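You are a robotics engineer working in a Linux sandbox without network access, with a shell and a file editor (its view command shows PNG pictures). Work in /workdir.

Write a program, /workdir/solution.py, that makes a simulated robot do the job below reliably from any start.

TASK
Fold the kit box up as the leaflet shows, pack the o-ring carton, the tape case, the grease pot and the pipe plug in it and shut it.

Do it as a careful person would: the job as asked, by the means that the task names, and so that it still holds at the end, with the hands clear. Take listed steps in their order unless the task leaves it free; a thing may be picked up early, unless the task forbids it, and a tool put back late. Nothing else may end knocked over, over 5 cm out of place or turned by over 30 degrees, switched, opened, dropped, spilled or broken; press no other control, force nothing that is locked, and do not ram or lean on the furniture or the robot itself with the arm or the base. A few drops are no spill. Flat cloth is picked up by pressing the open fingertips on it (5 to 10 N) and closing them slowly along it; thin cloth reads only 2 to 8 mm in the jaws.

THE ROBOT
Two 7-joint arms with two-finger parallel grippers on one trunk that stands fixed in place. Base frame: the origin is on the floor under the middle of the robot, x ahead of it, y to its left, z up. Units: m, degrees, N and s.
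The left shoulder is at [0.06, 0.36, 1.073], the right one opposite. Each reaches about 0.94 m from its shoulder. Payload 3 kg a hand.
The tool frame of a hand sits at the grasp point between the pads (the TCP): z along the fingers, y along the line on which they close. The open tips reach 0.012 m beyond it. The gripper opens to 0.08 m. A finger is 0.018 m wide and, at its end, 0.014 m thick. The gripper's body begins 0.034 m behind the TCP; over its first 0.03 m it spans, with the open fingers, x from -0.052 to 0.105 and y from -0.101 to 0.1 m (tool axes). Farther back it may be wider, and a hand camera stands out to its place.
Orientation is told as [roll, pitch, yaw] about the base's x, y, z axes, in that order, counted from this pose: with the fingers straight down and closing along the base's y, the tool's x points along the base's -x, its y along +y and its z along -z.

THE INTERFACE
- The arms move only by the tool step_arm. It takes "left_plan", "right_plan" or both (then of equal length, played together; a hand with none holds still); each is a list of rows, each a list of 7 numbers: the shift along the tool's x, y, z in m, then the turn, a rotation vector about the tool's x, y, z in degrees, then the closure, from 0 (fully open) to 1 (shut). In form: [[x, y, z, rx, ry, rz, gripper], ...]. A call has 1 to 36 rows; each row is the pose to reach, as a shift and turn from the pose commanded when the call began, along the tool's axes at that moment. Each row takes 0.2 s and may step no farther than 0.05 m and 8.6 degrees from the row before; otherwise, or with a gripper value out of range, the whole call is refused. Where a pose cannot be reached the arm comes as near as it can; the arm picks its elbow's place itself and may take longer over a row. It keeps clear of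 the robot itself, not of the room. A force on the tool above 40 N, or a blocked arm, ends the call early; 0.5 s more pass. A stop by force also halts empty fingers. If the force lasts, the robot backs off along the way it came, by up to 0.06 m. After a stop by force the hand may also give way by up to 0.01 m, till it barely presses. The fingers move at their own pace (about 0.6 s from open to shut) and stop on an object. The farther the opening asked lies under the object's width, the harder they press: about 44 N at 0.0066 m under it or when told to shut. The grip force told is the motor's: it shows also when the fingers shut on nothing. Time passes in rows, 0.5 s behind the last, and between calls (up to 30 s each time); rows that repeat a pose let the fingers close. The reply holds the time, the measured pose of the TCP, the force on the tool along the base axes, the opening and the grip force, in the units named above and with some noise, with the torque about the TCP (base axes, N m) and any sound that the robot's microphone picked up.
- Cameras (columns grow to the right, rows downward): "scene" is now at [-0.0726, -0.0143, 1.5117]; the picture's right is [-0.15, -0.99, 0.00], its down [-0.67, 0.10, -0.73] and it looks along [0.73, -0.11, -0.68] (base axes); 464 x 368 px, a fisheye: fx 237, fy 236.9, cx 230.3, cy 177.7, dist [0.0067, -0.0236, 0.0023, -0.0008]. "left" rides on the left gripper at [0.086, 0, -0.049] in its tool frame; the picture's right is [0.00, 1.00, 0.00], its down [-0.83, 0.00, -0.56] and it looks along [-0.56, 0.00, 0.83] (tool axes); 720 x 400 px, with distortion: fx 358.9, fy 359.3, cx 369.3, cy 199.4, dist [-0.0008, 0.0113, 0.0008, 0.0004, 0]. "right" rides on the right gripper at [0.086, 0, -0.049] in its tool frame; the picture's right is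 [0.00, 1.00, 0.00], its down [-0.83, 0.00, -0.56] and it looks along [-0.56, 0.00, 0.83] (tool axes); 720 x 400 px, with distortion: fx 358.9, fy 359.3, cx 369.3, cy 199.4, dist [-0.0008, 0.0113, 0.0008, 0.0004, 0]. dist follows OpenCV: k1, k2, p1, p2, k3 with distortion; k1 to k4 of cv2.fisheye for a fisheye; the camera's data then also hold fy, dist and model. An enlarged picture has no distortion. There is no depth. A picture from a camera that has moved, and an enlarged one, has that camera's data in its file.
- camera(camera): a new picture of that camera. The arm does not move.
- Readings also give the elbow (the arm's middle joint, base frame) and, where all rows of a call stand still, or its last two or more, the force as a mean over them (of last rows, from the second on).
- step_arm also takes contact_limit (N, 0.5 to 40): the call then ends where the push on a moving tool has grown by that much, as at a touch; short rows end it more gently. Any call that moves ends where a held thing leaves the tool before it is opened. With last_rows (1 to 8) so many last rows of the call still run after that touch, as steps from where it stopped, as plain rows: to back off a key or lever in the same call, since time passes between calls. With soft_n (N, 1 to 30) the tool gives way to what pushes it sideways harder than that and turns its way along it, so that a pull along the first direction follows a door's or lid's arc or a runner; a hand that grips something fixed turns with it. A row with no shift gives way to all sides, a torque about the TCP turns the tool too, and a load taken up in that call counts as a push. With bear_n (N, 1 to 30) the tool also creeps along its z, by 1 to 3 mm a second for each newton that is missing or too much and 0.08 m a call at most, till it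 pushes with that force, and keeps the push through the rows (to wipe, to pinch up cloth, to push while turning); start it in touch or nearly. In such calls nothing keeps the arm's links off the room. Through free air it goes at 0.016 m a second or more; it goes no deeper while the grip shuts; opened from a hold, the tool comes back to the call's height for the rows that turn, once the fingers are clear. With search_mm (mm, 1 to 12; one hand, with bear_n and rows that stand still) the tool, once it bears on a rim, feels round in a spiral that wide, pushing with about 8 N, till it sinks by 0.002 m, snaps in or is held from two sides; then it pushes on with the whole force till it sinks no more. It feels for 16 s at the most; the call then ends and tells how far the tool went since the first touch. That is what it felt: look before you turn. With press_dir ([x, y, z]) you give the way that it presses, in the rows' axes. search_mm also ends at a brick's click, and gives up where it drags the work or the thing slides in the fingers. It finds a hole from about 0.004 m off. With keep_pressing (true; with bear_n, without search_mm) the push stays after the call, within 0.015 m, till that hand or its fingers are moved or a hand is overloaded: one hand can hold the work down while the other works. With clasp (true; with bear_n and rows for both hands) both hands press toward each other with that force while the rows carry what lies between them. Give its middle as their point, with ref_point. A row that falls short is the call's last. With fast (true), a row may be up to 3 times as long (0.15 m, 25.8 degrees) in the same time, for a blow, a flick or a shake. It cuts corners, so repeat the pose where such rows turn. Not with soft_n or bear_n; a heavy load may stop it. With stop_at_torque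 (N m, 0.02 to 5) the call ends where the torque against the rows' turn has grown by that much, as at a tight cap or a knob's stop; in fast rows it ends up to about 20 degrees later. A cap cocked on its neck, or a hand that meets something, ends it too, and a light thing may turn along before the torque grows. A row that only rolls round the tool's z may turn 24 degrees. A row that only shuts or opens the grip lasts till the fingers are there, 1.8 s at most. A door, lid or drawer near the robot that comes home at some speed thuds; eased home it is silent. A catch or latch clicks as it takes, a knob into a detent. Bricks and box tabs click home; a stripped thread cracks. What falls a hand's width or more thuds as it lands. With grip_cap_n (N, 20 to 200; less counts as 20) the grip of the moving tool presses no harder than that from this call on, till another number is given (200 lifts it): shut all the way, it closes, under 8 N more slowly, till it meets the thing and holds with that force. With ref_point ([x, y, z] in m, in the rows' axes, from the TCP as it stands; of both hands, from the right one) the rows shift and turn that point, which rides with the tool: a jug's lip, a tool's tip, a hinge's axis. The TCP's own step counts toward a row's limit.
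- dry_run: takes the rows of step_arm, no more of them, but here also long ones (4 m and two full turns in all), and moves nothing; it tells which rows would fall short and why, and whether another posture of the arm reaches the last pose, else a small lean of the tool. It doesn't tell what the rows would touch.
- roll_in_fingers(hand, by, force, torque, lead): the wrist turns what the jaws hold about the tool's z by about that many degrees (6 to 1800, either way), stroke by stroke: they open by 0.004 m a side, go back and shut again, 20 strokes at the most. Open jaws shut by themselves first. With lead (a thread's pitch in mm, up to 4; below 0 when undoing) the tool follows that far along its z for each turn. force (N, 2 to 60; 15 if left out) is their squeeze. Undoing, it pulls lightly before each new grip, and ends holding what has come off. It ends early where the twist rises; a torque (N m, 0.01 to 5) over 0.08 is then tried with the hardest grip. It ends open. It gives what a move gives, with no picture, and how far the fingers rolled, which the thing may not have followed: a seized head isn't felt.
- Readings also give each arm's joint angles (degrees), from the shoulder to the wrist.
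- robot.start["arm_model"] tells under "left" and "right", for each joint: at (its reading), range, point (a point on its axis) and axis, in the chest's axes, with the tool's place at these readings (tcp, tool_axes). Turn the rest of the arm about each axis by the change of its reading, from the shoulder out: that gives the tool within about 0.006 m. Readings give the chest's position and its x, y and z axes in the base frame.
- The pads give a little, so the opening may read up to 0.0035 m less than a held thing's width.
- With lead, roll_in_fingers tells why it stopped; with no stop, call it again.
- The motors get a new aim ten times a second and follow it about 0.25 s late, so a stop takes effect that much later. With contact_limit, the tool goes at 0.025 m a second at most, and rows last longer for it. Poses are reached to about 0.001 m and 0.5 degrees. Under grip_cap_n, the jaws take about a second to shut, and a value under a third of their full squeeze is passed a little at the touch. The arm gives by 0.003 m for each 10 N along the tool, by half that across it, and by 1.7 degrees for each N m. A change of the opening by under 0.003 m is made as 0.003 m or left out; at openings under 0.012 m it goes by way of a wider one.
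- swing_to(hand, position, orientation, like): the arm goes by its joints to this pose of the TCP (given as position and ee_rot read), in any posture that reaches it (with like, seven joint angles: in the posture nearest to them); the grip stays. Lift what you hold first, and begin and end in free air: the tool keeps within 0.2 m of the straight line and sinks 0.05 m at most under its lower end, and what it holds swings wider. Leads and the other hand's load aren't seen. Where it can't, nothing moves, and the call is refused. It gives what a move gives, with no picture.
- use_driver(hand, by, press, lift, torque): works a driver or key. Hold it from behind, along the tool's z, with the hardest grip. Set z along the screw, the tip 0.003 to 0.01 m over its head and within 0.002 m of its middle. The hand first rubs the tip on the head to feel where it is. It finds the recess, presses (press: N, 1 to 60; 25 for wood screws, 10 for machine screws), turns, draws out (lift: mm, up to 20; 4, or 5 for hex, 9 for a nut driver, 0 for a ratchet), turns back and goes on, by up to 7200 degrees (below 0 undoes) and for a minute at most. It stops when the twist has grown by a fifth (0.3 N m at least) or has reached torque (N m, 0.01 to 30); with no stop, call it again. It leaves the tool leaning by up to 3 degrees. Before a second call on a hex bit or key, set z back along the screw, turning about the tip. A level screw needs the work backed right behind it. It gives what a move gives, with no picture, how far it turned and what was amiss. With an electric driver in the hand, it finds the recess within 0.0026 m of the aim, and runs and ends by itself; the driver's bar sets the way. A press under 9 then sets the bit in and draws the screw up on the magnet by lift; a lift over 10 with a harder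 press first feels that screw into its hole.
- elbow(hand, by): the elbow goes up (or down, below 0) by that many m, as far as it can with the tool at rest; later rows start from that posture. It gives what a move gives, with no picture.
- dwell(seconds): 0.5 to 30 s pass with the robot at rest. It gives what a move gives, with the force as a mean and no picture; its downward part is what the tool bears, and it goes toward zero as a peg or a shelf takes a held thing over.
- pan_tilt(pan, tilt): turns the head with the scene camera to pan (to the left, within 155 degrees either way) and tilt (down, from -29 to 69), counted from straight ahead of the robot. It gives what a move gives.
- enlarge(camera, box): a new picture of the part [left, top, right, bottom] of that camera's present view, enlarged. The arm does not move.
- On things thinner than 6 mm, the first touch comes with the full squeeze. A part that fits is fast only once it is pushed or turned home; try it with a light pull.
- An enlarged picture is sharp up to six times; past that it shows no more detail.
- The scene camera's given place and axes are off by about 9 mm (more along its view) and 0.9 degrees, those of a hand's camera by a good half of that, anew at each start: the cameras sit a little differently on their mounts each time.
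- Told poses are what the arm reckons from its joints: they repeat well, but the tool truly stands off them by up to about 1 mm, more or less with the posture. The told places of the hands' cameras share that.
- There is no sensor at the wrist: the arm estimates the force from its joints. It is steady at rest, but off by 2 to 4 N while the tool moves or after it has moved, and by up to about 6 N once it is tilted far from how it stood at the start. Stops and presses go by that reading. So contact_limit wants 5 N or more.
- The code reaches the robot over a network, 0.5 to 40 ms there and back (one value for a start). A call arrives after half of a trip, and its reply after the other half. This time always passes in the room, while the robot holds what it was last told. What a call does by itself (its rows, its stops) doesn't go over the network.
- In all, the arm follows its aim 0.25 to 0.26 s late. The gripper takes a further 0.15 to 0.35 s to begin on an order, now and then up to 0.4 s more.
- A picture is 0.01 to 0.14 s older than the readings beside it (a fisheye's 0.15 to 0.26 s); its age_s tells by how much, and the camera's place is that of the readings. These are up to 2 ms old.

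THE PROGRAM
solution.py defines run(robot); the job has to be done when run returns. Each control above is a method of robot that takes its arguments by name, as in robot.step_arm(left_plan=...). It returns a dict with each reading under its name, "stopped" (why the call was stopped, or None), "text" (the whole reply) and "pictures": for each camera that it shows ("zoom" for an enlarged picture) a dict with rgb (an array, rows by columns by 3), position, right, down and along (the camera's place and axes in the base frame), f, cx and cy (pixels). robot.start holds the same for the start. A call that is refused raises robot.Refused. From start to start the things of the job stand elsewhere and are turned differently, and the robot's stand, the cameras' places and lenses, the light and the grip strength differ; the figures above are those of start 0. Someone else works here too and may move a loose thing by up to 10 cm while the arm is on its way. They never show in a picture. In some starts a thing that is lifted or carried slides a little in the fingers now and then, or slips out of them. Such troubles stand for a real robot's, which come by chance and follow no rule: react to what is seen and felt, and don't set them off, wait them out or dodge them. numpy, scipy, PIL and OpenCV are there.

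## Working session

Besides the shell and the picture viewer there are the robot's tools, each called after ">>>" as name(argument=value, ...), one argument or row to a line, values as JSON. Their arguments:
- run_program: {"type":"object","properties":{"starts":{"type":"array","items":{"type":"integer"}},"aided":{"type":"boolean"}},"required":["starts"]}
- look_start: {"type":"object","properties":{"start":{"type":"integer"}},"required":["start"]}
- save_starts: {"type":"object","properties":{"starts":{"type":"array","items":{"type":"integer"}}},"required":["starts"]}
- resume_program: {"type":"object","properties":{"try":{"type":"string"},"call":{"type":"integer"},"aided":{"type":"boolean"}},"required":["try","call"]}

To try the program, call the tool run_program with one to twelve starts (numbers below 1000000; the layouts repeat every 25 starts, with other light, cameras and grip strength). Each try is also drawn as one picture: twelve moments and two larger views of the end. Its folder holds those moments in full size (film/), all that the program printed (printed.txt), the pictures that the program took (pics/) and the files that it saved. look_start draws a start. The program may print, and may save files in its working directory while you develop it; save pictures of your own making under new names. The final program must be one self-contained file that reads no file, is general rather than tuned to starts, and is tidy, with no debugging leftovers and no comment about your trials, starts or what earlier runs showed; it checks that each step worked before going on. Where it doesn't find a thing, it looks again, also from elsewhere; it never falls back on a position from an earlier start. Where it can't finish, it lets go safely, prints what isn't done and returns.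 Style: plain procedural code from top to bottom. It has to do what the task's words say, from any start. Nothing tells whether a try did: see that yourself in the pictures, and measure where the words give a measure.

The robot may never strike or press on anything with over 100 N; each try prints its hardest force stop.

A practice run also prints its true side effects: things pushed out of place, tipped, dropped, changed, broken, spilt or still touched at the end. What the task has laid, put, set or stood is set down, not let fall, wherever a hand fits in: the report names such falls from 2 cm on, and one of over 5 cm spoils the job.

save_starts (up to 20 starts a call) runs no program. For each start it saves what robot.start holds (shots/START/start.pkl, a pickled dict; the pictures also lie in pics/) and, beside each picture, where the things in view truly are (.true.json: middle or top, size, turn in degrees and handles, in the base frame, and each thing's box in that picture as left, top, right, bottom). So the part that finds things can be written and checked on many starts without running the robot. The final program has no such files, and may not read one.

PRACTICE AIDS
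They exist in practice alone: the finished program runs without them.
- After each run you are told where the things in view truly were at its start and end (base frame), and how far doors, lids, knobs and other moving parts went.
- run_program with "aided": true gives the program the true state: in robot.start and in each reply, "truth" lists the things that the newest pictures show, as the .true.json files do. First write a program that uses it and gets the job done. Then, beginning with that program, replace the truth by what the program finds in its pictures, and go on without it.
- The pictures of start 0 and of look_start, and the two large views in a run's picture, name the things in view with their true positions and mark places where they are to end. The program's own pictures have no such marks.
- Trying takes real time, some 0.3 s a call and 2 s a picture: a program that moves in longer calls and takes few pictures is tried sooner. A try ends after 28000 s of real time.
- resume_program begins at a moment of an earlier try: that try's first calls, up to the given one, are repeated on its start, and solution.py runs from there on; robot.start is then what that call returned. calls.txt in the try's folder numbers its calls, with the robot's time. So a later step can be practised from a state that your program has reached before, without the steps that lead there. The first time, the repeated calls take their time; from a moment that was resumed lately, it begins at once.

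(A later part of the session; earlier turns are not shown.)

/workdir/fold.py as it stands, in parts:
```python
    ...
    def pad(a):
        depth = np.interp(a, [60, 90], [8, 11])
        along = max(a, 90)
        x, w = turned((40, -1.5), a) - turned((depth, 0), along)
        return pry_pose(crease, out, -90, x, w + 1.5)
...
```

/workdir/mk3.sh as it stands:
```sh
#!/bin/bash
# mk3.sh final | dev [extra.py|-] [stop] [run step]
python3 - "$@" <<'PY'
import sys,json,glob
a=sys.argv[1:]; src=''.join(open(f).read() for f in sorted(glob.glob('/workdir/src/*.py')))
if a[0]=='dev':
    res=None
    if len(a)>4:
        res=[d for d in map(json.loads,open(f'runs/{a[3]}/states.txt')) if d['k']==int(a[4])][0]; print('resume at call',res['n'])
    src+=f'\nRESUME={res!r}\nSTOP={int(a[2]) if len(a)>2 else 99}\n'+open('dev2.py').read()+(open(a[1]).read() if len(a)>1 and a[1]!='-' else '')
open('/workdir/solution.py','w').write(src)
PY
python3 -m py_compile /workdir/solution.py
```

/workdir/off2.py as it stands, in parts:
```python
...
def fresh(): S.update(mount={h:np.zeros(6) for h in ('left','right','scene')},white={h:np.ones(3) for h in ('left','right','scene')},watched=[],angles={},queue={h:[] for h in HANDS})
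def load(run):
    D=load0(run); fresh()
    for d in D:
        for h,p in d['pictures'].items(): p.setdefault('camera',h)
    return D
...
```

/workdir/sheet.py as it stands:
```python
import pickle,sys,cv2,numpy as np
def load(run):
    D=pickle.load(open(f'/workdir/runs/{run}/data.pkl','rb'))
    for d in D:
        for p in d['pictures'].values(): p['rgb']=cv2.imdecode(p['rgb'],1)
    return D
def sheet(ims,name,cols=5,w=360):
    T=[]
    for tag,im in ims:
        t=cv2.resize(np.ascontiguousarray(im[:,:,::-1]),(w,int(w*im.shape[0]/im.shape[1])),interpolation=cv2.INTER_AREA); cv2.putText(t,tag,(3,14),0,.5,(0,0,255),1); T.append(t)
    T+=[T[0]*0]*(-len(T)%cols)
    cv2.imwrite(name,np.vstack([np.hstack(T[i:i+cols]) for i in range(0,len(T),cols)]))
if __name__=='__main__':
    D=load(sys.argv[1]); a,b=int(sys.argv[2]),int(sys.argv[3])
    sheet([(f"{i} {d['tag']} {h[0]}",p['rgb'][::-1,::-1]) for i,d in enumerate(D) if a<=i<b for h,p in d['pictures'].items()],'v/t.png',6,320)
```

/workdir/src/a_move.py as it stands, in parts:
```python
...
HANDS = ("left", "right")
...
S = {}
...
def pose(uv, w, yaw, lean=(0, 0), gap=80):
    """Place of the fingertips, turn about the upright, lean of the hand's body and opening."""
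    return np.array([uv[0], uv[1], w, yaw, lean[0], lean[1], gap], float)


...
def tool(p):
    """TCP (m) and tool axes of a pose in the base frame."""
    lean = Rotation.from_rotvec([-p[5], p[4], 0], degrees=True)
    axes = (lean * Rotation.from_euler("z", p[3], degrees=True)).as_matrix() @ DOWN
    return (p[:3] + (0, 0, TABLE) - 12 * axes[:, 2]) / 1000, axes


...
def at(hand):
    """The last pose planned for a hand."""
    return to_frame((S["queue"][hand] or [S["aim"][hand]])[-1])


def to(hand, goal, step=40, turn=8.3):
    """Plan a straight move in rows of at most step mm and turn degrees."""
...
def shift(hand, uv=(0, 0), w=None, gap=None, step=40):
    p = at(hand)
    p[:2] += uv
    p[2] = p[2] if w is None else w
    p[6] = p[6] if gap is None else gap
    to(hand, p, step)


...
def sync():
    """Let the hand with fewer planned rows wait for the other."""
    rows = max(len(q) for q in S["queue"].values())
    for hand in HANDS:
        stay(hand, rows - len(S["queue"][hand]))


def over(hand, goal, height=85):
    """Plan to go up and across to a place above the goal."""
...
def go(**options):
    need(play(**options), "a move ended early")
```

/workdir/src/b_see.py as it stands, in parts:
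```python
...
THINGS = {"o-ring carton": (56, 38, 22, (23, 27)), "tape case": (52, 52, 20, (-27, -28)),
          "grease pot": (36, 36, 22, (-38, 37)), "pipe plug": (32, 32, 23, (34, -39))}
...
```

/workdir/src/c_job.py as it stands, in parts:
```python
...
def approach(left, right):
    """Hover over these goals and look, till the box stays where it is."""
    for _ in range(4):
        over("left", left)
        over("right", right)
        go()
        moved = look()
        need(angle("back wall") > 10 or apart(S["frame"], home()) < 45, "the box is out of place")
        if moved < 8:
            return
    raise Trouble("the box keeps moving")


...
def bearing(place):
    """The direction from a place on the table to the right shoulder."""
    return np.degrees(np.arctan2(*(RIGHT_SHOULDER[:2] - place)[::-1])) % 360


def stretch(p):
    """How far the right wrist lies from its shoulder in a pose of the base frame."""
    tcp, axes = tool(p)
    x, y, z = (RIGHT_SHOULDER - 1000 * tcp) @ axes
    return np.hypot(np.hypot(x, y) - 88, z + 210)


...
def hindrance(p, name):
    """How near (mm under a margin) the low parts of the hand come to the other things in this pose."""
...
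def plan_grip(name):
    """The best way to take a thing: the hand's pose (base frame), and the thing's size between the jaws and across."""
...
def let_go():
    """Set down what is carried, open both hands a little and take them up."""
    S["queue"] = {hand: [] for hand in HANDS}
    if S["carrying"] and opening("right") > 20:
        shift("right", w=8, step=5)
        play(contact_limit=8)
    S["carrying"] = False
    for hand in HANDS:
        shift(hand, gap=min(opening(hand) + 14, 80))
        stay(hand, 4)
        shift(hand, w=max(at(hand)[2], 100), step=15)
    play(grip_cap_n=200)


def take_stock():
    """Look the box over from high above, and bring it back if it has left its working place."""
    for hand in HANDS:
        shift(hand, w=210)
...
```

```bash
cd /workdir && cat > t.py <<'E'
from off2 import *
import json,kin
fresh(); S['frame']=np.array([600,-60,-45.])
for st in range(25):
    T={}
    for c in('scene','right','left'): T.update({t['name']:t for t in (lambda d:d if isinstance(d,list) else d['things'])(json.load(open(f'shots/{st}/pics/000_{c}.true.json')))})
    S['things']={n:(np.array(T[n]['centre'][:2])*1000,T[n]['yaw']%180) for n in THINGS if n in T}
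    s=f'{st:2}'
    for n in THINGS:
        if n not in S['things']: continue
        p,b,a=plan_grip(n); pl=S['things'][n][0]; t,R=tool(p)
        q,e,er=kin.ik('right',[10,20,0,90,0,100,-100],t,R,60) if 0 else (0,0,0)
        s+=f" | {n[:4]} d{p[3]-bearing(pl):4.0f} y{p[3]:4.0f} l{np.hypot(*p[4:6]):3.0f} s{stretch(p):4.0f} h{hindrance(p,n):2.0f} b{b}"+(f" ask{(p[3]-S['things'][n][1]+45)%90-45:.0f}" if 'o-r' in n else '')
        del S['things'][n]
    print(s)
E
python3 t.py
```

```text
 0 | o-ri d -40 y 148 l 14 s 702 h 0 b38 ask0 | tape d   0 y 184 l 44 s 708 h 0 b52 | grea d  -8 y 175 l  0 s 686 h 0 b36 | pipe d  -8 y 172 l 20 s 702 h 0 b32
 1 | o-ri d -40 y 142 l  0 s 692 h 0 b38 ask0 | tape d  -8 y 170 l 21 s 700 h 0 b52 | grea d  -8 y 169 l  0 s 641 h 0 b36 | pipe d  -8 y 165 l  5 s 700 h 0 b32
 2 | o-ri d -52 y 137 l 16 s 701 h 0 b38 ask0 | tape d  -8 y 176 l 35 s 702 h 0 b52 | grea d  -8 y 177 l  0 s 670 h 0 b36 | pipe d  -8 y 172 l 10 s 701 h 0 b32
 3 | o-ri d -45 y 134 l  0 s 647 h 0 b38 ask0 | tape d  -8 y 166 l  4 s 700 h 0 b52 | grea d  -8 y 166 l  0 s 591 h 0 b36 | pipe d  -8 y 161 l  0 s 664 h 0 b32
 4 | o-ri d -54 y 135 l 36 s 702 h 0 b38 ask0 | tape d   0 y 185 l 44 s 710 h 0 b52 | grea d  -8 y 178 l  0 s 690 h 0 b36 | pipe d  -8 y 173 l 16 s 700 h 0 b32
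 5 | o-ri d -48 y 135 l  0 s 684 h 0 b38 ask0 | tape d  -8 y 170 l 15 s 700 h 0 b52 | grea d  -8 y 171 l  0 s 624 h 0 b36 | pipe d  -8 y 166 l  0 s 694 h 0 b32
 6 | o-ri d -49 y 137 l  4 s 701 h 0 b38 ask0 | tape d  -8 y 173 l 25 s 700 h 0 b52 | grea d  -8 y 173 l  0 s 650 h 0 b36 | pipe d  -8 y 169 l  5 s 701 h 0 b32
 7 | o-ri d -46 y 133 l  0 s 649 h 0 b38 ask0 | tape d  -8 y 166 l  4 s 700 h 0 b52 | grea d  -8 y 166 l  0 s 592 h 0 b36 | pipe d  -8 y 162 l  0 s 663 h 0 b32
 8 | o-ri d -43 y 146 l  7 s 701 h 0 b38 ask0 | tape d  -8 y 177 l 32 s 702 h 0 b52 | grea d  -8 y 176 l  0 s 665 h 0 b36
 9 | o-ri d -53 y 138 l  6 s 701 h 0 b38 ask0 | tape d  -8 y 178 l 24 s 701 h 0 b52 | grea d  -8 y 179 l  0 s 650 h 0 b36 | pipe d  -8 y 174 l  4 s 700 h 0 b32
10 | o-ri d -53 y 138 l  0 s 694 h 0 b38 ask0 | tape d  -8 y 178 l 16 s 701 h 0 b52 | grea d  -8 y 179 l  0 s 630 h 0 b36 | pipe d  -8 y 174 l  0 s 693 h 0 b32
11 | o-ri d  17 y 204 l 24 s 701 h 0 b38 ask-24 | tape d  -8 y 175 l  0 s 700 h 0 b52 | grea d  -8 y 184 l  5 s 701 h 0 b36 | pipe d  -8 y 179 l  0 s 645 h 0 b32
12 | o-ri d -52 y 131 l  0 s 675 h 0 b38 ask0 | tape d  -8 y 170 l 10 s 701 h 0 b52 | grea d  -8 y 171 l  0 s 611 h 0 b36 | pipe d  -8 y 166 l  0 s 676 h 0 b32
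13 | o-ri d -65 y 123 l  9 s 702 h 0 b38 ask0 | tape d  -8 y 174 l 18 s 701 h 0 b52 | grea d  -8 y 177 l  0 s 641 h 0 b36 | pipe d  -8 y 171 l  0 s 689 h 0 b32
14 | o-ri d -54 y 135 l 19 s 701 h 0 b38 ask0 | tape d  -8 y 176 l 34 s 702 h 0 b52 | grea d  -8 y 177 l  0 s 670 h 0 b36 | pipe d  -8 y 172 l  9 s 701 h 0 b32
15 | o-ri d -51 y 134 l  5 s 700 h 0 b38 ask0 | tape d  -8 y 173 l 24 s 700 h 0 b52 | grea d  -8 y 173 l  0 s 648 h 0 b36 | pipe d  -8 y 168 l  4 s 700 h 0 b32
16 | o-ri d -54 y 137 l  9 s 702 h 0 b38 ask0 | tape d  -8 y 178 l 26 s 701 h 0 b52 | grea d  -8 y 179 l  0 s 654 h 0 b36 | pipe d  -8 y 174 l  4 s 701 h 0 b32
17 | o-ri d -45 y 139 l  3 s 700 h 0 b38 ask0 | tape d  -8 y 181 l  0 s 646 h 0 b52 | grea d  -8 y 180 l 22 s 702 h 0 b36 | pipe d  -8 y 185 l  3 s 700 h 0 b32
18 | o-ri d -45 y 145 l 14 s 702 h 0 b38 ask0 | tape d  -8 y 177 l 43 s 702 h 0 b52 | grea d  -8 y 177 l  0 s 678 h 0 b36 | pipe d  -8 y 173 l 16 s 700 h 0 b32
19 | o-ri d -54 y 136 l 24 s 702 h 0 b38 ask0 | tape d  -8 y 177 l 42 s 702 h 0 b52 | grea d  -8 y 178 l  0 s 678 h 0 b36 | pipe d  -8 y 173 l 12 s 701 h 0 b32
20 | o-ri d -67 y 125 l  4 s 701 h 0 b38 ask0 | tape d  -8 y 178 l 14 s 700 h 0 b52 | grea d  -8 y 181 l  0 s 631 h 0 b36 | pipe d  -8 y 175 l  0 s 677 h 0 b32
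21 | o-ri d -45 y 141 l  8 s 700 h 0 b38 ask0 | tape d  -8 y 174 l 31 s 701 h 0 b52 | grea d  -8 y 174 l  0 s 662 h 0 b36 | pipe d  -8 y 169 l 10 s 702 h 0 b32
22 | o-ri d -34 y 141 l  0 s 566 h 0 b56 ask0 | tape d  -8 y 173 l  0 s 624 h 0 b52 | grea d  -8 y 163 l  0 s 637 h 0 b36 | pipe d  -8 y 169 l  0 s 688 h 0 b32
23 | o-ri d -61 y 122 l  0 s 687 h 0 b38 ask0 | tape d  -8 y 182 l  0 s 649 h 0 b52 | grea d  -8 y 178 l 20 s 700 h 0 b36 | pipe d  -8 y 184 l  7 s 702 h 0 b32
24 | o-ri d -59 y 133 l 20 s 701 h 0 b38 ask0 | tape d  -8 y 179 l 28 s 701 h 0 b52 | grea d  -8 y 181 l  0 s 661 h 0 b36 | pipe d  -8 y 176 l  5 s 699 h 0 b32
```

```bash
cd /workdir && python3 - <<'E'
s=open('src/c_job.py').read()
s=s.replace('''    """Hover over these goals and look, till the box stays where it is."""
    for _ in range(4):
''','''    """Hover over these goals and look, till the box stays where it is. Hands that work close together turn first."""
    between = np.linalg.norm(left[:2] - right[:2])
    if between < 200:
        away = np.pad((left - right)[:2] * 35 / between, (0, 5))
        over("left", left + away)
        over("right", right - away)
        sync()
    for _ in range(4):
''')
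s=s.replace('''    for hand in HANDS:
        shift(hand, w=210)
    sync()
    to("right", pose((70, 0), 210, 180))
    sync()
    to("left", pose((-200, 0), 210, 0))
    go()
''','''    for hand in HANDS:
        shift(hand, w=210)
    sync()
    shift("left", (min(-200 - at("left")[0], 0), 0))
    shift("right", (max(70 - at("right")[0], 0), 0))
    sync()
    to("left", pose((-200, 0), 210, 0))
    to("right", pose((70, 0), 210, 180))
    go()
''')
open('src/c_job.py','w').write(s)
E
python3 fake2.py | grep -v FAR | head -24; python3 fake2.py stock | grep -v FAR | head -24; grep -A3 -B1 'over tape' runs/055_start4/log.txt | cut -c1-200
```

```text
survey 0
drag 4
fold_panel right side 14
  CLOSE 7 [-26. 100.  85.   0.   0.   2.  80.] [ 26. -42.  85.  90.  -0. -10.  60.]
  CLOSE 1 [-26.  73.  33.   0.   0.   2.  80.] [ 26. -42.  -4.  90.   0. -10.  60.]
fold_panel left side 42
  CLOSE 7 [-26.  40.  -3. -90.  -0.  20.  60.] [ 32. -68.  36. 180.  -0.  -2.  80.]
fold_ears 72
fold_front_wall 107
  CLOSE 2 [-35.  86.  24.   0. -10.   0.   0.] [ 69. -45.  69.  90.   0.   0.  36.]
  CLOSE 2 [-35.  86.  57.   0. -10.   0.  44.] [ 71. -45.   8.  90.   0.   0.  36.]
fold_panel right wing 138
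  CLOSE 9 [-230.   88.   85.    0.    0.    2.   80.] [-175.  -50.   85.   90.   -0.  -10.   50.]
  CLOSE 2 [-230.   60.   30.    0.    0.    2.   80.] [-175.  -50.   -4.   90.   -0.  -10.   50.]
fold_panel left wing 164
  CLOSE 5 [-228.   45.   85.  -90.   -0.   18.   40.] [-183.  -88.   85.  180.   -0.   -2.   80.]
  CLOSE 9 [-228.   45.   51.  -90.   -0.   18.   40.] [-183.  -88.   85.  180.   -0.   -2.   80.]
  CLOSE 2 [-228.   45.   -3.  -90.   -0.   18.   40.] [-183.  -60.   30.  180.   -0.   -2.   80.]
fold_flap 192
fold_back_wall 210
pack o-ring carton 239
pack tape case 255
pack grease pot 273
pack pipe plug 289
survey 0
drag 4
fold_panel right side 16
  CLOSE 7 [-26. 100.  85.   0.   0.   2.  80.] [ 26. -42.  85.  90.  -0. -10.  60.]
  CLOSE 1 [-26.  73.  33.   0.   0.   2.  80.] [ 26. -42.  -4.  90.   0. -10.  60.]
fold_panel left side 45
  CLOSE 7 [-26.  40.  -3. -90.  -0.  20.  60.] [ 32. -68.  36. 180.  -0.  -2.  80.]
fold_ears 78
fold_front_wall 116
  CLOSE 2 [-35.  86.  24.   0. -10.   0.   0.] [ 69. -45.  69.  90.   0.   0.  36.]
  CLOSE 2 [-35.  86.  57.   0. -10.   0.  44.] [ 71. -45.   8.  90.   0.   0.  36.]
fold_panel right wing 149
  CLOSE 9 [-230.   88.   85.    0.    0.    2.   80.] [-175.  -50.   85.   90.   -0.  -10.   50.]
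  CLOSE 2 [-230.   60.   30.    0.    0.    2.   80.] [-175.  -50.   -4.   90.   -0.  -10.   50.]
fold_panel left wing 180
  CLOSE 5 [-228.   45.   85.  -90.   -0.   18.   40.] [-183.  -88.   85.  180.   -0.   -2.   80.]
  CLOSE 9 [-228.   45.   51.  -90.   -0.   18.   40.] [-183.  -88.   85.  180.   -0.   -2.   80.]
  CLOSE 2 [-228.   45.   -3.  -90.   -0.   18.   40.] [-183.  -60.   30.  180.   -0.   -2.   80.]
fold_flap 212
fold_back_wall 237
pack o-ring carton 270
pack tape case 289
pack grease pot 308
pack pipe plug 325
#98 tray t=252 R[308.6 -28.8 190.6] F[-1.  1. -0.] g79.8 q[  27  -33   26 -160] | RBE=85 box[-0.  0.  1.] y-0 t0
#100 over tape case t=253 R[372.1  29.4  84.4] F[-1. -0. -2.] g73.9 q[  17  -40   13 -155] |  box[-0.  0.  1.] y-0 t0
#102 gripped t=259 R[398.1  58.4  11.9] F[-2.  1. -2.] g51.0 q[  22  -34   23 -169] |  box[-0.  0.  1.] y-0 t0
#103 over box t=263 R[-23.7 -26.4  96.1] F[-0. -1.  0.] g51.0 q[ 22 -16  41 -96] |  box[-0.  0.  1.] y-0 t0
   STOP 106 stopped in row 6 (right hand): the force on the tool changed by as much as was asked; the commanded pose now lies on the row's line, as far along as the tool got
```

```bash
cd /workdir && ./mk3.sh dev
```

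```text
(no output)
```

>>> run_program(
  starts=[0,11,17,22],
  aided=true,
)

```text
start 0: the program ran to its end; ended at 375 s after 147 calls; force stops 0; side effects: none; picture: runs/056_start0/film.png
truly, at the start (base frame, m): kit box middle [0.645, -0.037, 0.761], turned 68.0 degrees; o-ring carton middle [0.872, -0.244, 0.775], turned -32.0 degrees; kit box inside top [0.644, -0.036, 0.763], turned 68.0 degrees; tape case middle [0.95, -0.295, 0.774], turned -32.0 degrees; grease pot middle [0.828, -0.316, 0.775], turned -32.0 degrees; pipe plug middle [0.907, -0.365, 0.775], turned -17.0 degrees; kit box lid flap middle [0.379, 0.07, 0.761], turned to 0.0 degrees (shut 90.0, open 0.0); kit box lid middle [0.463, 0.036, 0.761], turned to -0.0 degrees (shut 90.0, open 0.0); kit box left lid wing middle [0.423, -0.056, 0.761], turned to 0.0 degrees (shut 90.0, open 0.0); kit box right lid wing middle [0.498, 0.13, 0.761], turned to 0.0 degrees (shut 90.0, open 0.0); kit box back wall middle [0.552, 0.001, 0.761], turned to 0.0 degrees (shut 90.0, open 0.0); kit box left back ear middle [0.511, -0.102, 0.761], turned to 0.0 degrees (shut 90.0, open 0.0); kit box right back ear middle [0.594, 0.103, 0.761], turned to -0.0 degrees (shut 90.0, open 0.0); kit box left side middle [0.604, -0.14, 0.761], turned to -0.0 degrees (shut 90.0, open 0.0); kit box right side middle [0.687, 0.066, 0.761], turned to -0.0 degrees (shut 90.0, open 0.0); kit box left front ear middle [0.699, -0.178, 0.761], turned to 0.0 degrees (shut 90.0, open 0.0)
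truly, at the end (base frame, m): kit box middle [0.624, -0.069, 0.761], turned 46.0 degrees; kit box wall top middle [0.676, -0.12, 0.81], turned to 88.7 degrees (shut 90.0, open 0.0); kit box front wall middle [0.679, -0.123, 0.786], turned to 89.4 degrees (shut 90.0, open 0.0); kit box lid flap middle [0.67, -0.115, 0.791], turned to 87.4 degrees (shut 90.0, open 0.0); kit box lid middle [0.619, -0.064, 0.81], turned to 92.1 degrees (shut 90.0, open 0.0); kit box back wall middle [0.568, -0.015, 0.786], turned to 87.3 degrees (shut 90.0, open 0.0); kit box left lid wing middle [0.565, -0.124, 0.792], turned to 95.1 degrees (shut 90.0, open 0.0); kit box left side middle [0.563, -0.131, 0.786], turned to 90.1 degrees (shut 90.0, open 0.0); kit box right lid wing middle [0.678, -0.008, 0.792], turned to 93.2 degrees (shut 90.0, open 0.0); kit box right side middle [0.685, -0.007, 0.786], turned to 89.5 degrees (shut 90.0, open 0.0); green goods tray middle [0.888, -0.303, 0.766], turned -31.0 degrees; blue parts tray middle [0.948, -0.077, 0.77], turned -43.0 degrees; outlet tailpiece middle [0.753, 0.154, 0.791], turned -159.0 degrees; outlet union nut middle [0.746, 0.172, 0.791], turned 21.0 degrees; clear check valve middle [0.724, 0.229, 0.791], turned 21.0 degrees; inlet union nut middle [0.702, 0.286, 0.791], turned -159.0 degrees
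truly, parts that move: kit box lid flap turns from 90 (shut) to 0 (open) degrees: 0 at the start, 0 to 97.5 on the way, 87.4 at the end; kit box lid turns from 90 (shut) to 0 (open) degrees: -0 at the start, -0 to 92.1 on the way, 92.1 at the end; kit box left lid wing turns from 90 (shut) to 0 (open) degrees: 0 at the start, 0 to 133.4 on the way, 95.1 at the end; kit box right lid wing turns from 90 (shut) to 0 (open) degrees: 0 at the start, 0 to 137.1 on the way, 93.2 at the end; kit box back wall turns from 90 (shut) to 0 (open) degrees: 0 at the start, -0.1 to 90.6 on the way, 87.3 at the end; kit box left back ear turns from 90 (shut) to 0 (open) degrees: 0 at the start, -27.9 to 90.1 on the way, 89.4 at the end; kit box right back ear turns from 90 (shut) to 0 (open) degrees: -0 at the start, -28.3 to 89.4 on the way, 89.4 at the end; kit box left side turns from 90 (shut) to 0 (open) degrees: -0 at the start, -0 to 131.3 on the way, 90.1 at the end
The box is folded, packed and shut.

start 11: the program ran to its end; ended at 391 s after 156 calls; force stops 0; side effects: none; picture: runs/056_start11/film.png
truly, at the start (base frame, m): kit box middle [0.638, 0.001, 0.761], turned 72.0 degrees; o-ring carton middle [0.907, -0.255, 0.775], turned -132.0 degrees; kit box inside top [0.637, 0.002, 0.763], turned 72.0 degrees; tape case middle [0.842, -0.322, 0.774], turned -132.0 degrees; grease pot middle [0.845, -0.198, 0.775], turned -132.0 degrees; pipe plug middle [0.782, -0.267, 0.775], turned -117.0 degrees; kit box right back ear middle [0.577, 0.137, 0.761], turned to -0.0 degrees (shut 90.0, open 0.0); kit box right lid wing middle [0.48, 0.158, 0.761], turned to 0.0 degrees (shut 90.0, open 0.0); kit box back wall middle [0.542, 0.032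, 0.761], turned to 0.0 degrees (shut 90.0, open 0.0); kit box lid middle [0.452, 0.062, 0.761], turned to -0.0 degrees (shut 90.0, open 0.0); kit box right side middle [0.673, 0.106, 0.761], turned to -0.0 degrees (shut 90.0, open 0.0); clear check valve middle [0.724, 0.229, 0.791], turned 21.0 degrees; outlet union nut middle [0.746, 0.172, 0.791], turned 21.0 degrees; outlet tailpiece middle [0.753, 0.154, 0.791], turned -159.0 degrees; kit box lid flap middle [0.365, 0.09, 0.761], turned to 0.0 degrees (shut 90.0, open 0.0); inlet union nut middle [0.702, 0.286, 0.791], turned -159.0 degrees
truly, at the end (base frame, m): kit box middle [0.621, -0.067, 0.761], turned 46.0 degrees; kit box wall top middle [0.674, -0.118, 0.81], turned to 88.8 degrees (shut 90.0, open 0.0); kit box front wall middle [0.676, -0.12, 0.786], turned to 89.4 degrees (shut 90.0, open 0.0); kit box lid flap middle [0.668, -0.112, 0.791], turned to 87.3 degrees (shut 90.0, open 0.0); kit box back wall middle [0.565, -0.013, 0.786], turned to 87.3 degrees (shut 90.0, open 0.0); kit box lid middle [0.616, -0.062, 0.81], turned to 92.3 degrees (shut 90.0, open 0.0); kit box left lid wing middle [0.562, -0.123, 0.792], turned to 93.5 degrees (shut 90.0, open 0.0); kit box right lid wing middle [0.674, -0.006, 0.792], turned to 92.7 degrees (shut 90.0, open 0.0); kit box left side middle [0.561, -0.13, 0.786], turned to 90.1 degrees (shut 90.0, open 0.0); kit box right side middle [0.681, -0.005, 0.786], turned to 89.5 degrees (shut 90.0, open 0.0); green goods tray middle [0.846, -0.26, 0.766], turned -132.0 degrees; blue parts tray middle [0.948, -0.077, 0.77], turned -43.0 degrees; outlet tailpiece middle [0.753, 0.154, 0.791], turned -159.0 degrees; outlet union nut middle [0.746, 0.172, 0.791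], turned 21.0 degrees
truly, parts that move: kit box right back ear turns from 90 (shut) to 0 (open) degrees: -0 at the start, -28.5 to 89.4 on the way, 89.4 at the end; kit box right lid wing turns from 90 (shut) to 0 (open) degrees: 0 at the start, 0 to 133.2 on the way, 92.7 at the end; kit box back wall turns from 90 (shut) to 0 (open) degrees: 0 at the start, -0.4 to 90.5 on the way, 87.3 at the end; kit box lid turns from 90 (shut) to 0 (open) degrees: -0 at the start, -0.1 to 92.3 on the way, 92.3 at the end; kit box right side turns from 90 (shut) to 0 (open) degrees: -0 at the start, -0 to 131 on the way, 89.5 at the end; kit box lid flap turns from 90 (shut) to 0 (open) degrees: 0 at the start, 0 to 98.1 on the way, 87.3 at the end; kit box front wall turns from 90 (shut) to 0 (open) degrees: 0 at the start, 0 to 90 on the way, 89.4 at the end; kit box wall top turns from 90 (shut) to 0 (open) degrees: 0 at the start, 0 to 97.5 on the way, 88.8 at the end
The box is folded, packed and shut.

start 17: the program ran to its end; ended at 374 s after 146 calls; force stops 0; side effects: none; picture: runs/056_start17/film.png
truly, at the start (base frame, m): kit box middle [0.648, 0.025, 0.761], turned 58.0 degrees; o-ring carton middle [0.849, -0.308, 0.775], turned 139.0 degrees; kit box inside top [0.647, 0.026, 0.763], turned 58.0 degrees; tape case middle [0.78, -0.246, 0.774], turned 139.0 degrees; grease pot middle [0.904, -0.244, 0.775], turned 139.0 degrees; pipe plug middle [0.834, -0.184, 0.775], turned 154.0 degrees; kit box lid middle [0.482, 0.129, 0.761], turned to -0.0 degrees (shut 90.0, open 0.0); kit box right lid wing middle [0.533, 0.216, 0.761], turned to 0.0 degrees (shut 90.0, open 0.0); kit box back wall middle [0.563, 0.078, 0.761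], turned to 0.0 degrees (shut 90.0, open 0.0); kit box right back ear middle [0.622, 0.172, 0.761], turned to -0.0 degrees (shut 90.0, open 0.0); kit box lid flap middle [0.405, 0.177, 0.761], turned to 0.0 degrees (shut 90.0, open 0.0); kit box left lid wing middle [0.426, 0.046, 0.761], turned to 0.0 degrees (shut 90.0, open 0.0); kit box left back ear middle [0.505, -0.015, 0.761], turned to -0.0 degrees (shut 90.0, open 0.0); clear check valve middle [0.724, 0.229, 0.791], turned 21.0 degrees; inlet union nut middle [0.702, 0.286, 0.791], turned -159.0 degrees; inlet tailpiece middle [0.695, 0.303, 0.791], turned 21.0 degrees
truly, at the end (base frame, m): kit box middle [0.621, -0.063, 0.761], turned 46.0 degrees; kit box wall top middle [0.674, -0.114, 0.81], turned to 89.0 degrees (shut 90.0, open 0.0); kit box front wall middle [0.676, -0.116, 0.786], turned to 89.4 degrees (shut 90.0, open 0.0); kit box lid flap middle [0.668, -0.108, 0.793], turned to 88.0 degrees (shut 90.0, open 0.0); kit box back wall middle [0.564, -0.01, 0.786], turned to 87.3 degrees (shut 90.0, open 0.0); kit box lid middle [0.615, -0.058, 0.811], turned to 91.5 degrees (shut 90.0, open 0.0); kit box right lid wing middle [0.673, -0.002, 0.793], turned to 94.2 degrees (shut 90.0, open 0.0); kit box left lid wing middle [0.562, -0.119, 0.793], turned to 93.3 degrees (shut 90.0, open 0.0); kit box right side middle [0.68, 0.0, 0.786], turned to 89.5 degrees (shut 90.0, open 0.0); kit box left side middle [0.561, -0.126, 0.786], turned to 89.9 degrees (shut 90.0, open 0.0); green goods tray middle [0.843, -0.247, 0.766], turned 139.0 degrees; blue parts tray middle [0.948, -0.077, 0.77], turned -43.0 degrees; outlet tailpiece middle [0.753, 0.154, 0.791], turned -159.0 degrees; outlet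 union nut middle [0.746, 0.172, 0.791], turned 21.0 degrees; clear check valve middle [0.724, 0.229, 0.791], turned 21.0 degrees; inlet union nut middle [0.702, 0.286, 0.791], turned -159.0 degrees
truly, parts that move: kit box lid turns from 90 (shut) to 0 (open) degrees: -0 at the start, -0.1 to 92.1 on the way, 91.5 at the end; kit box right lid wing turns from 90 (shut) to 0 (open) degrees: 0 at the start, 0 to 136.4 on the way, 94.2 at the end; kit box back wall turns from 90 (shut) to 0 (open) degrees: 0 at the start, -0.6 to 90.5 on the way, 87.3 at the end; kit box right back ear turns from 90 (shut) to 0 (open) degrees: -0 at the start, -28.4 to 89.4 on the way, 89.4 at the end; kit box lid flap turns from 90 (shut) to 0 (open) degrees: 0 at the start, 0 to 96.1 on the way, 88 at the end; kit box left lid wing turns from 90 (shut) to 0 (open) degrees: 0 at the start, 0 to 131.8 on the way, 93.3 at the end; kit box left back ear turns from 90 (shut) to 0 (open) degrees: -0 at the start, -29.1 to 90.1 on the way, 89.4 at the end; kit box front wall turns from 90 (shut) to 0 (open) degrees: 0 at the start, 0 to 90.2 on the way, 89.4 at the end
The box is folded, packed and shut.

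start 22: the program ran to its end; ended at 363 s after 143 calls; force stops 0; side effects: none; picture: runs/056_start22/film.png
truly, at the start (base frame, m): kit box middle [0.541, -0.153, 0.761], turned 44.0 degrees; o-ring carton middle [0.706, -0.42, 0.775], turned 51.0 degrees; kit box inside top [0.54, -0.152, 0.763], turned 44.0 degrees; tape case middle [0.767, -0.35, 0.774], turned 51.0 degrees; grease pot middle [0.771, -0.474, 0.775], turned 51.0 degrees; pipe plug middle [0.83, -0.402, 0.775], turned 66.0 degrees; kit box right lid wing middle [0.475, 0.06, 0.761], turned to 0.0 degrees (shut 90.0, open 0.0); kit box right back ear middle [0.551, -0.004, 0.761], turned to -0.0 degrees (shut 90.0, open 0.0); kit box back wall middle [0.471, -0.081, 0.761], turned to 0.0 degrees (shut 90.0, open 0.0); kit box lid middle [0.405, -0.012, 0.761], turned to -0.0 degrees (shut 90.0, open 0.0); clear check valve middle [0.653, 0.087, 0.791], turned 21.0 degrees; kit box lid flap middle [0.342, 0.054, 0.761], turned to 0.0 degrees (shut 90.0, open 0.0); kit box right side middle [0.621, -0.076, 0.761], turned to -0.0 degrees (shut 90.0, open 0.0); outlet union nut middle [0.675, 0.03, 0.791], turned 21.0 degrees; outlet tailpiece middle [0.682, 0.013, 0.791], turned -159.0 degrees; kit box left lid wing middle [0.331, -0.079, 0.761], turned to 0.0 degrees (shut 90.0, open 0.0)
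truly, at the end (base frame, m): kit box middle [0.552, -0.207, 0.761], turned 46.0 degrees; kit box wall top middle [0.605, -0.258, 0.81], turned to 89.3 degrees (shut 90.0, open 0.0); kit box front wall middle [0.607, -0.261, 0.786], turned to 89.4 degrees (shut 90.0, open 0.0); kit box lid flap middle [0.599, -0.253, 0.79], turned to 87.0 degrees (shut 90.0, open 0.0); kit box lid middle [0.547, -0.202, 0.809], turned to 92.6 degrees (shut 90.0, open 0.0); kit box back wall middle [0.496, -0.153, 0.786], turned to 87.4 degrees (shut 90.0, open 0.0); kit box left lid wing middle [0.493, -0.262, 0.791], turned to 95.4 degrees (shut 90.0, open 0.0); kit box left side middle [0.492, -0.27, 0.786], turned to 90.1 degrees (shut 90.0, open 0.0); kit box right lid wing middle [0.605, -0.146, 0.791], turned to 92.8 degrees (shut 90.0, open 0.0); kit box right side middle [0.612, -0.145, 0.786], turned to 89.6 degrees (shut 90.0, open 0.0); green goods tray middle [0.767, -0.412, 0.766], turned 51.0 degrees; blue parts tray middle [0.877, -0.219, 0.77], turned -43.0 degrees; outlet tailpiece middle [0.682, 0.013, 0.791], turned -159.0 degrees; outlet union nut middle [0.675, 0.03, 0.791], turned 21.0 degrees; inlet union nut middle [0.631, 0.144, 0.791], turned -159.0 degrees; inlet tailpiece middle [0.625, 0.162, 0.791], turned 21.0 degrees
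truly, parts that move: kit box right lid wing turns from 90 (shut) to 0 (open) degrees: 0 at the start, 0 to 135.5 on the way, 92.8 at the end; kit box right back ear turns from 90 (shut) to 0 (open) degrees: -0 at the start, -27.9 to 89.4 on the way, 89.4 at the end; kit box back wall turns from 90 (shut) to 0 (open) degrees: 0 at the start, -0.5 to 90.5 on the way, 87.4 at the end; kit box lid turns from 90 (shut) to 0 (open) degrees: -0 at the start, -0.2 to 92.6 on the way, 92.6 at the end; kit box lid flap turns from 90 (shut) to 0 (open) degrees: 0 at the start, 0 to 97.6 on the way, 87 at the end; kit box right side turns from 90 (shut) to 0 (open) degrees: -0 at the start, -0 to 129.9 on the way, 89.6 at the end; kit box left lid wing turns from 90 (shut) to 0 (open) degrees: 0 at the start, 0 to 133.9 on the way, 95.4 at the end; kit box front wall turns from 90 (shut) to 0 (open) degrees: 0 at the start, 0 to 90.4 on the way, 89.4 at the end
The box is folded, packed and shut.
```

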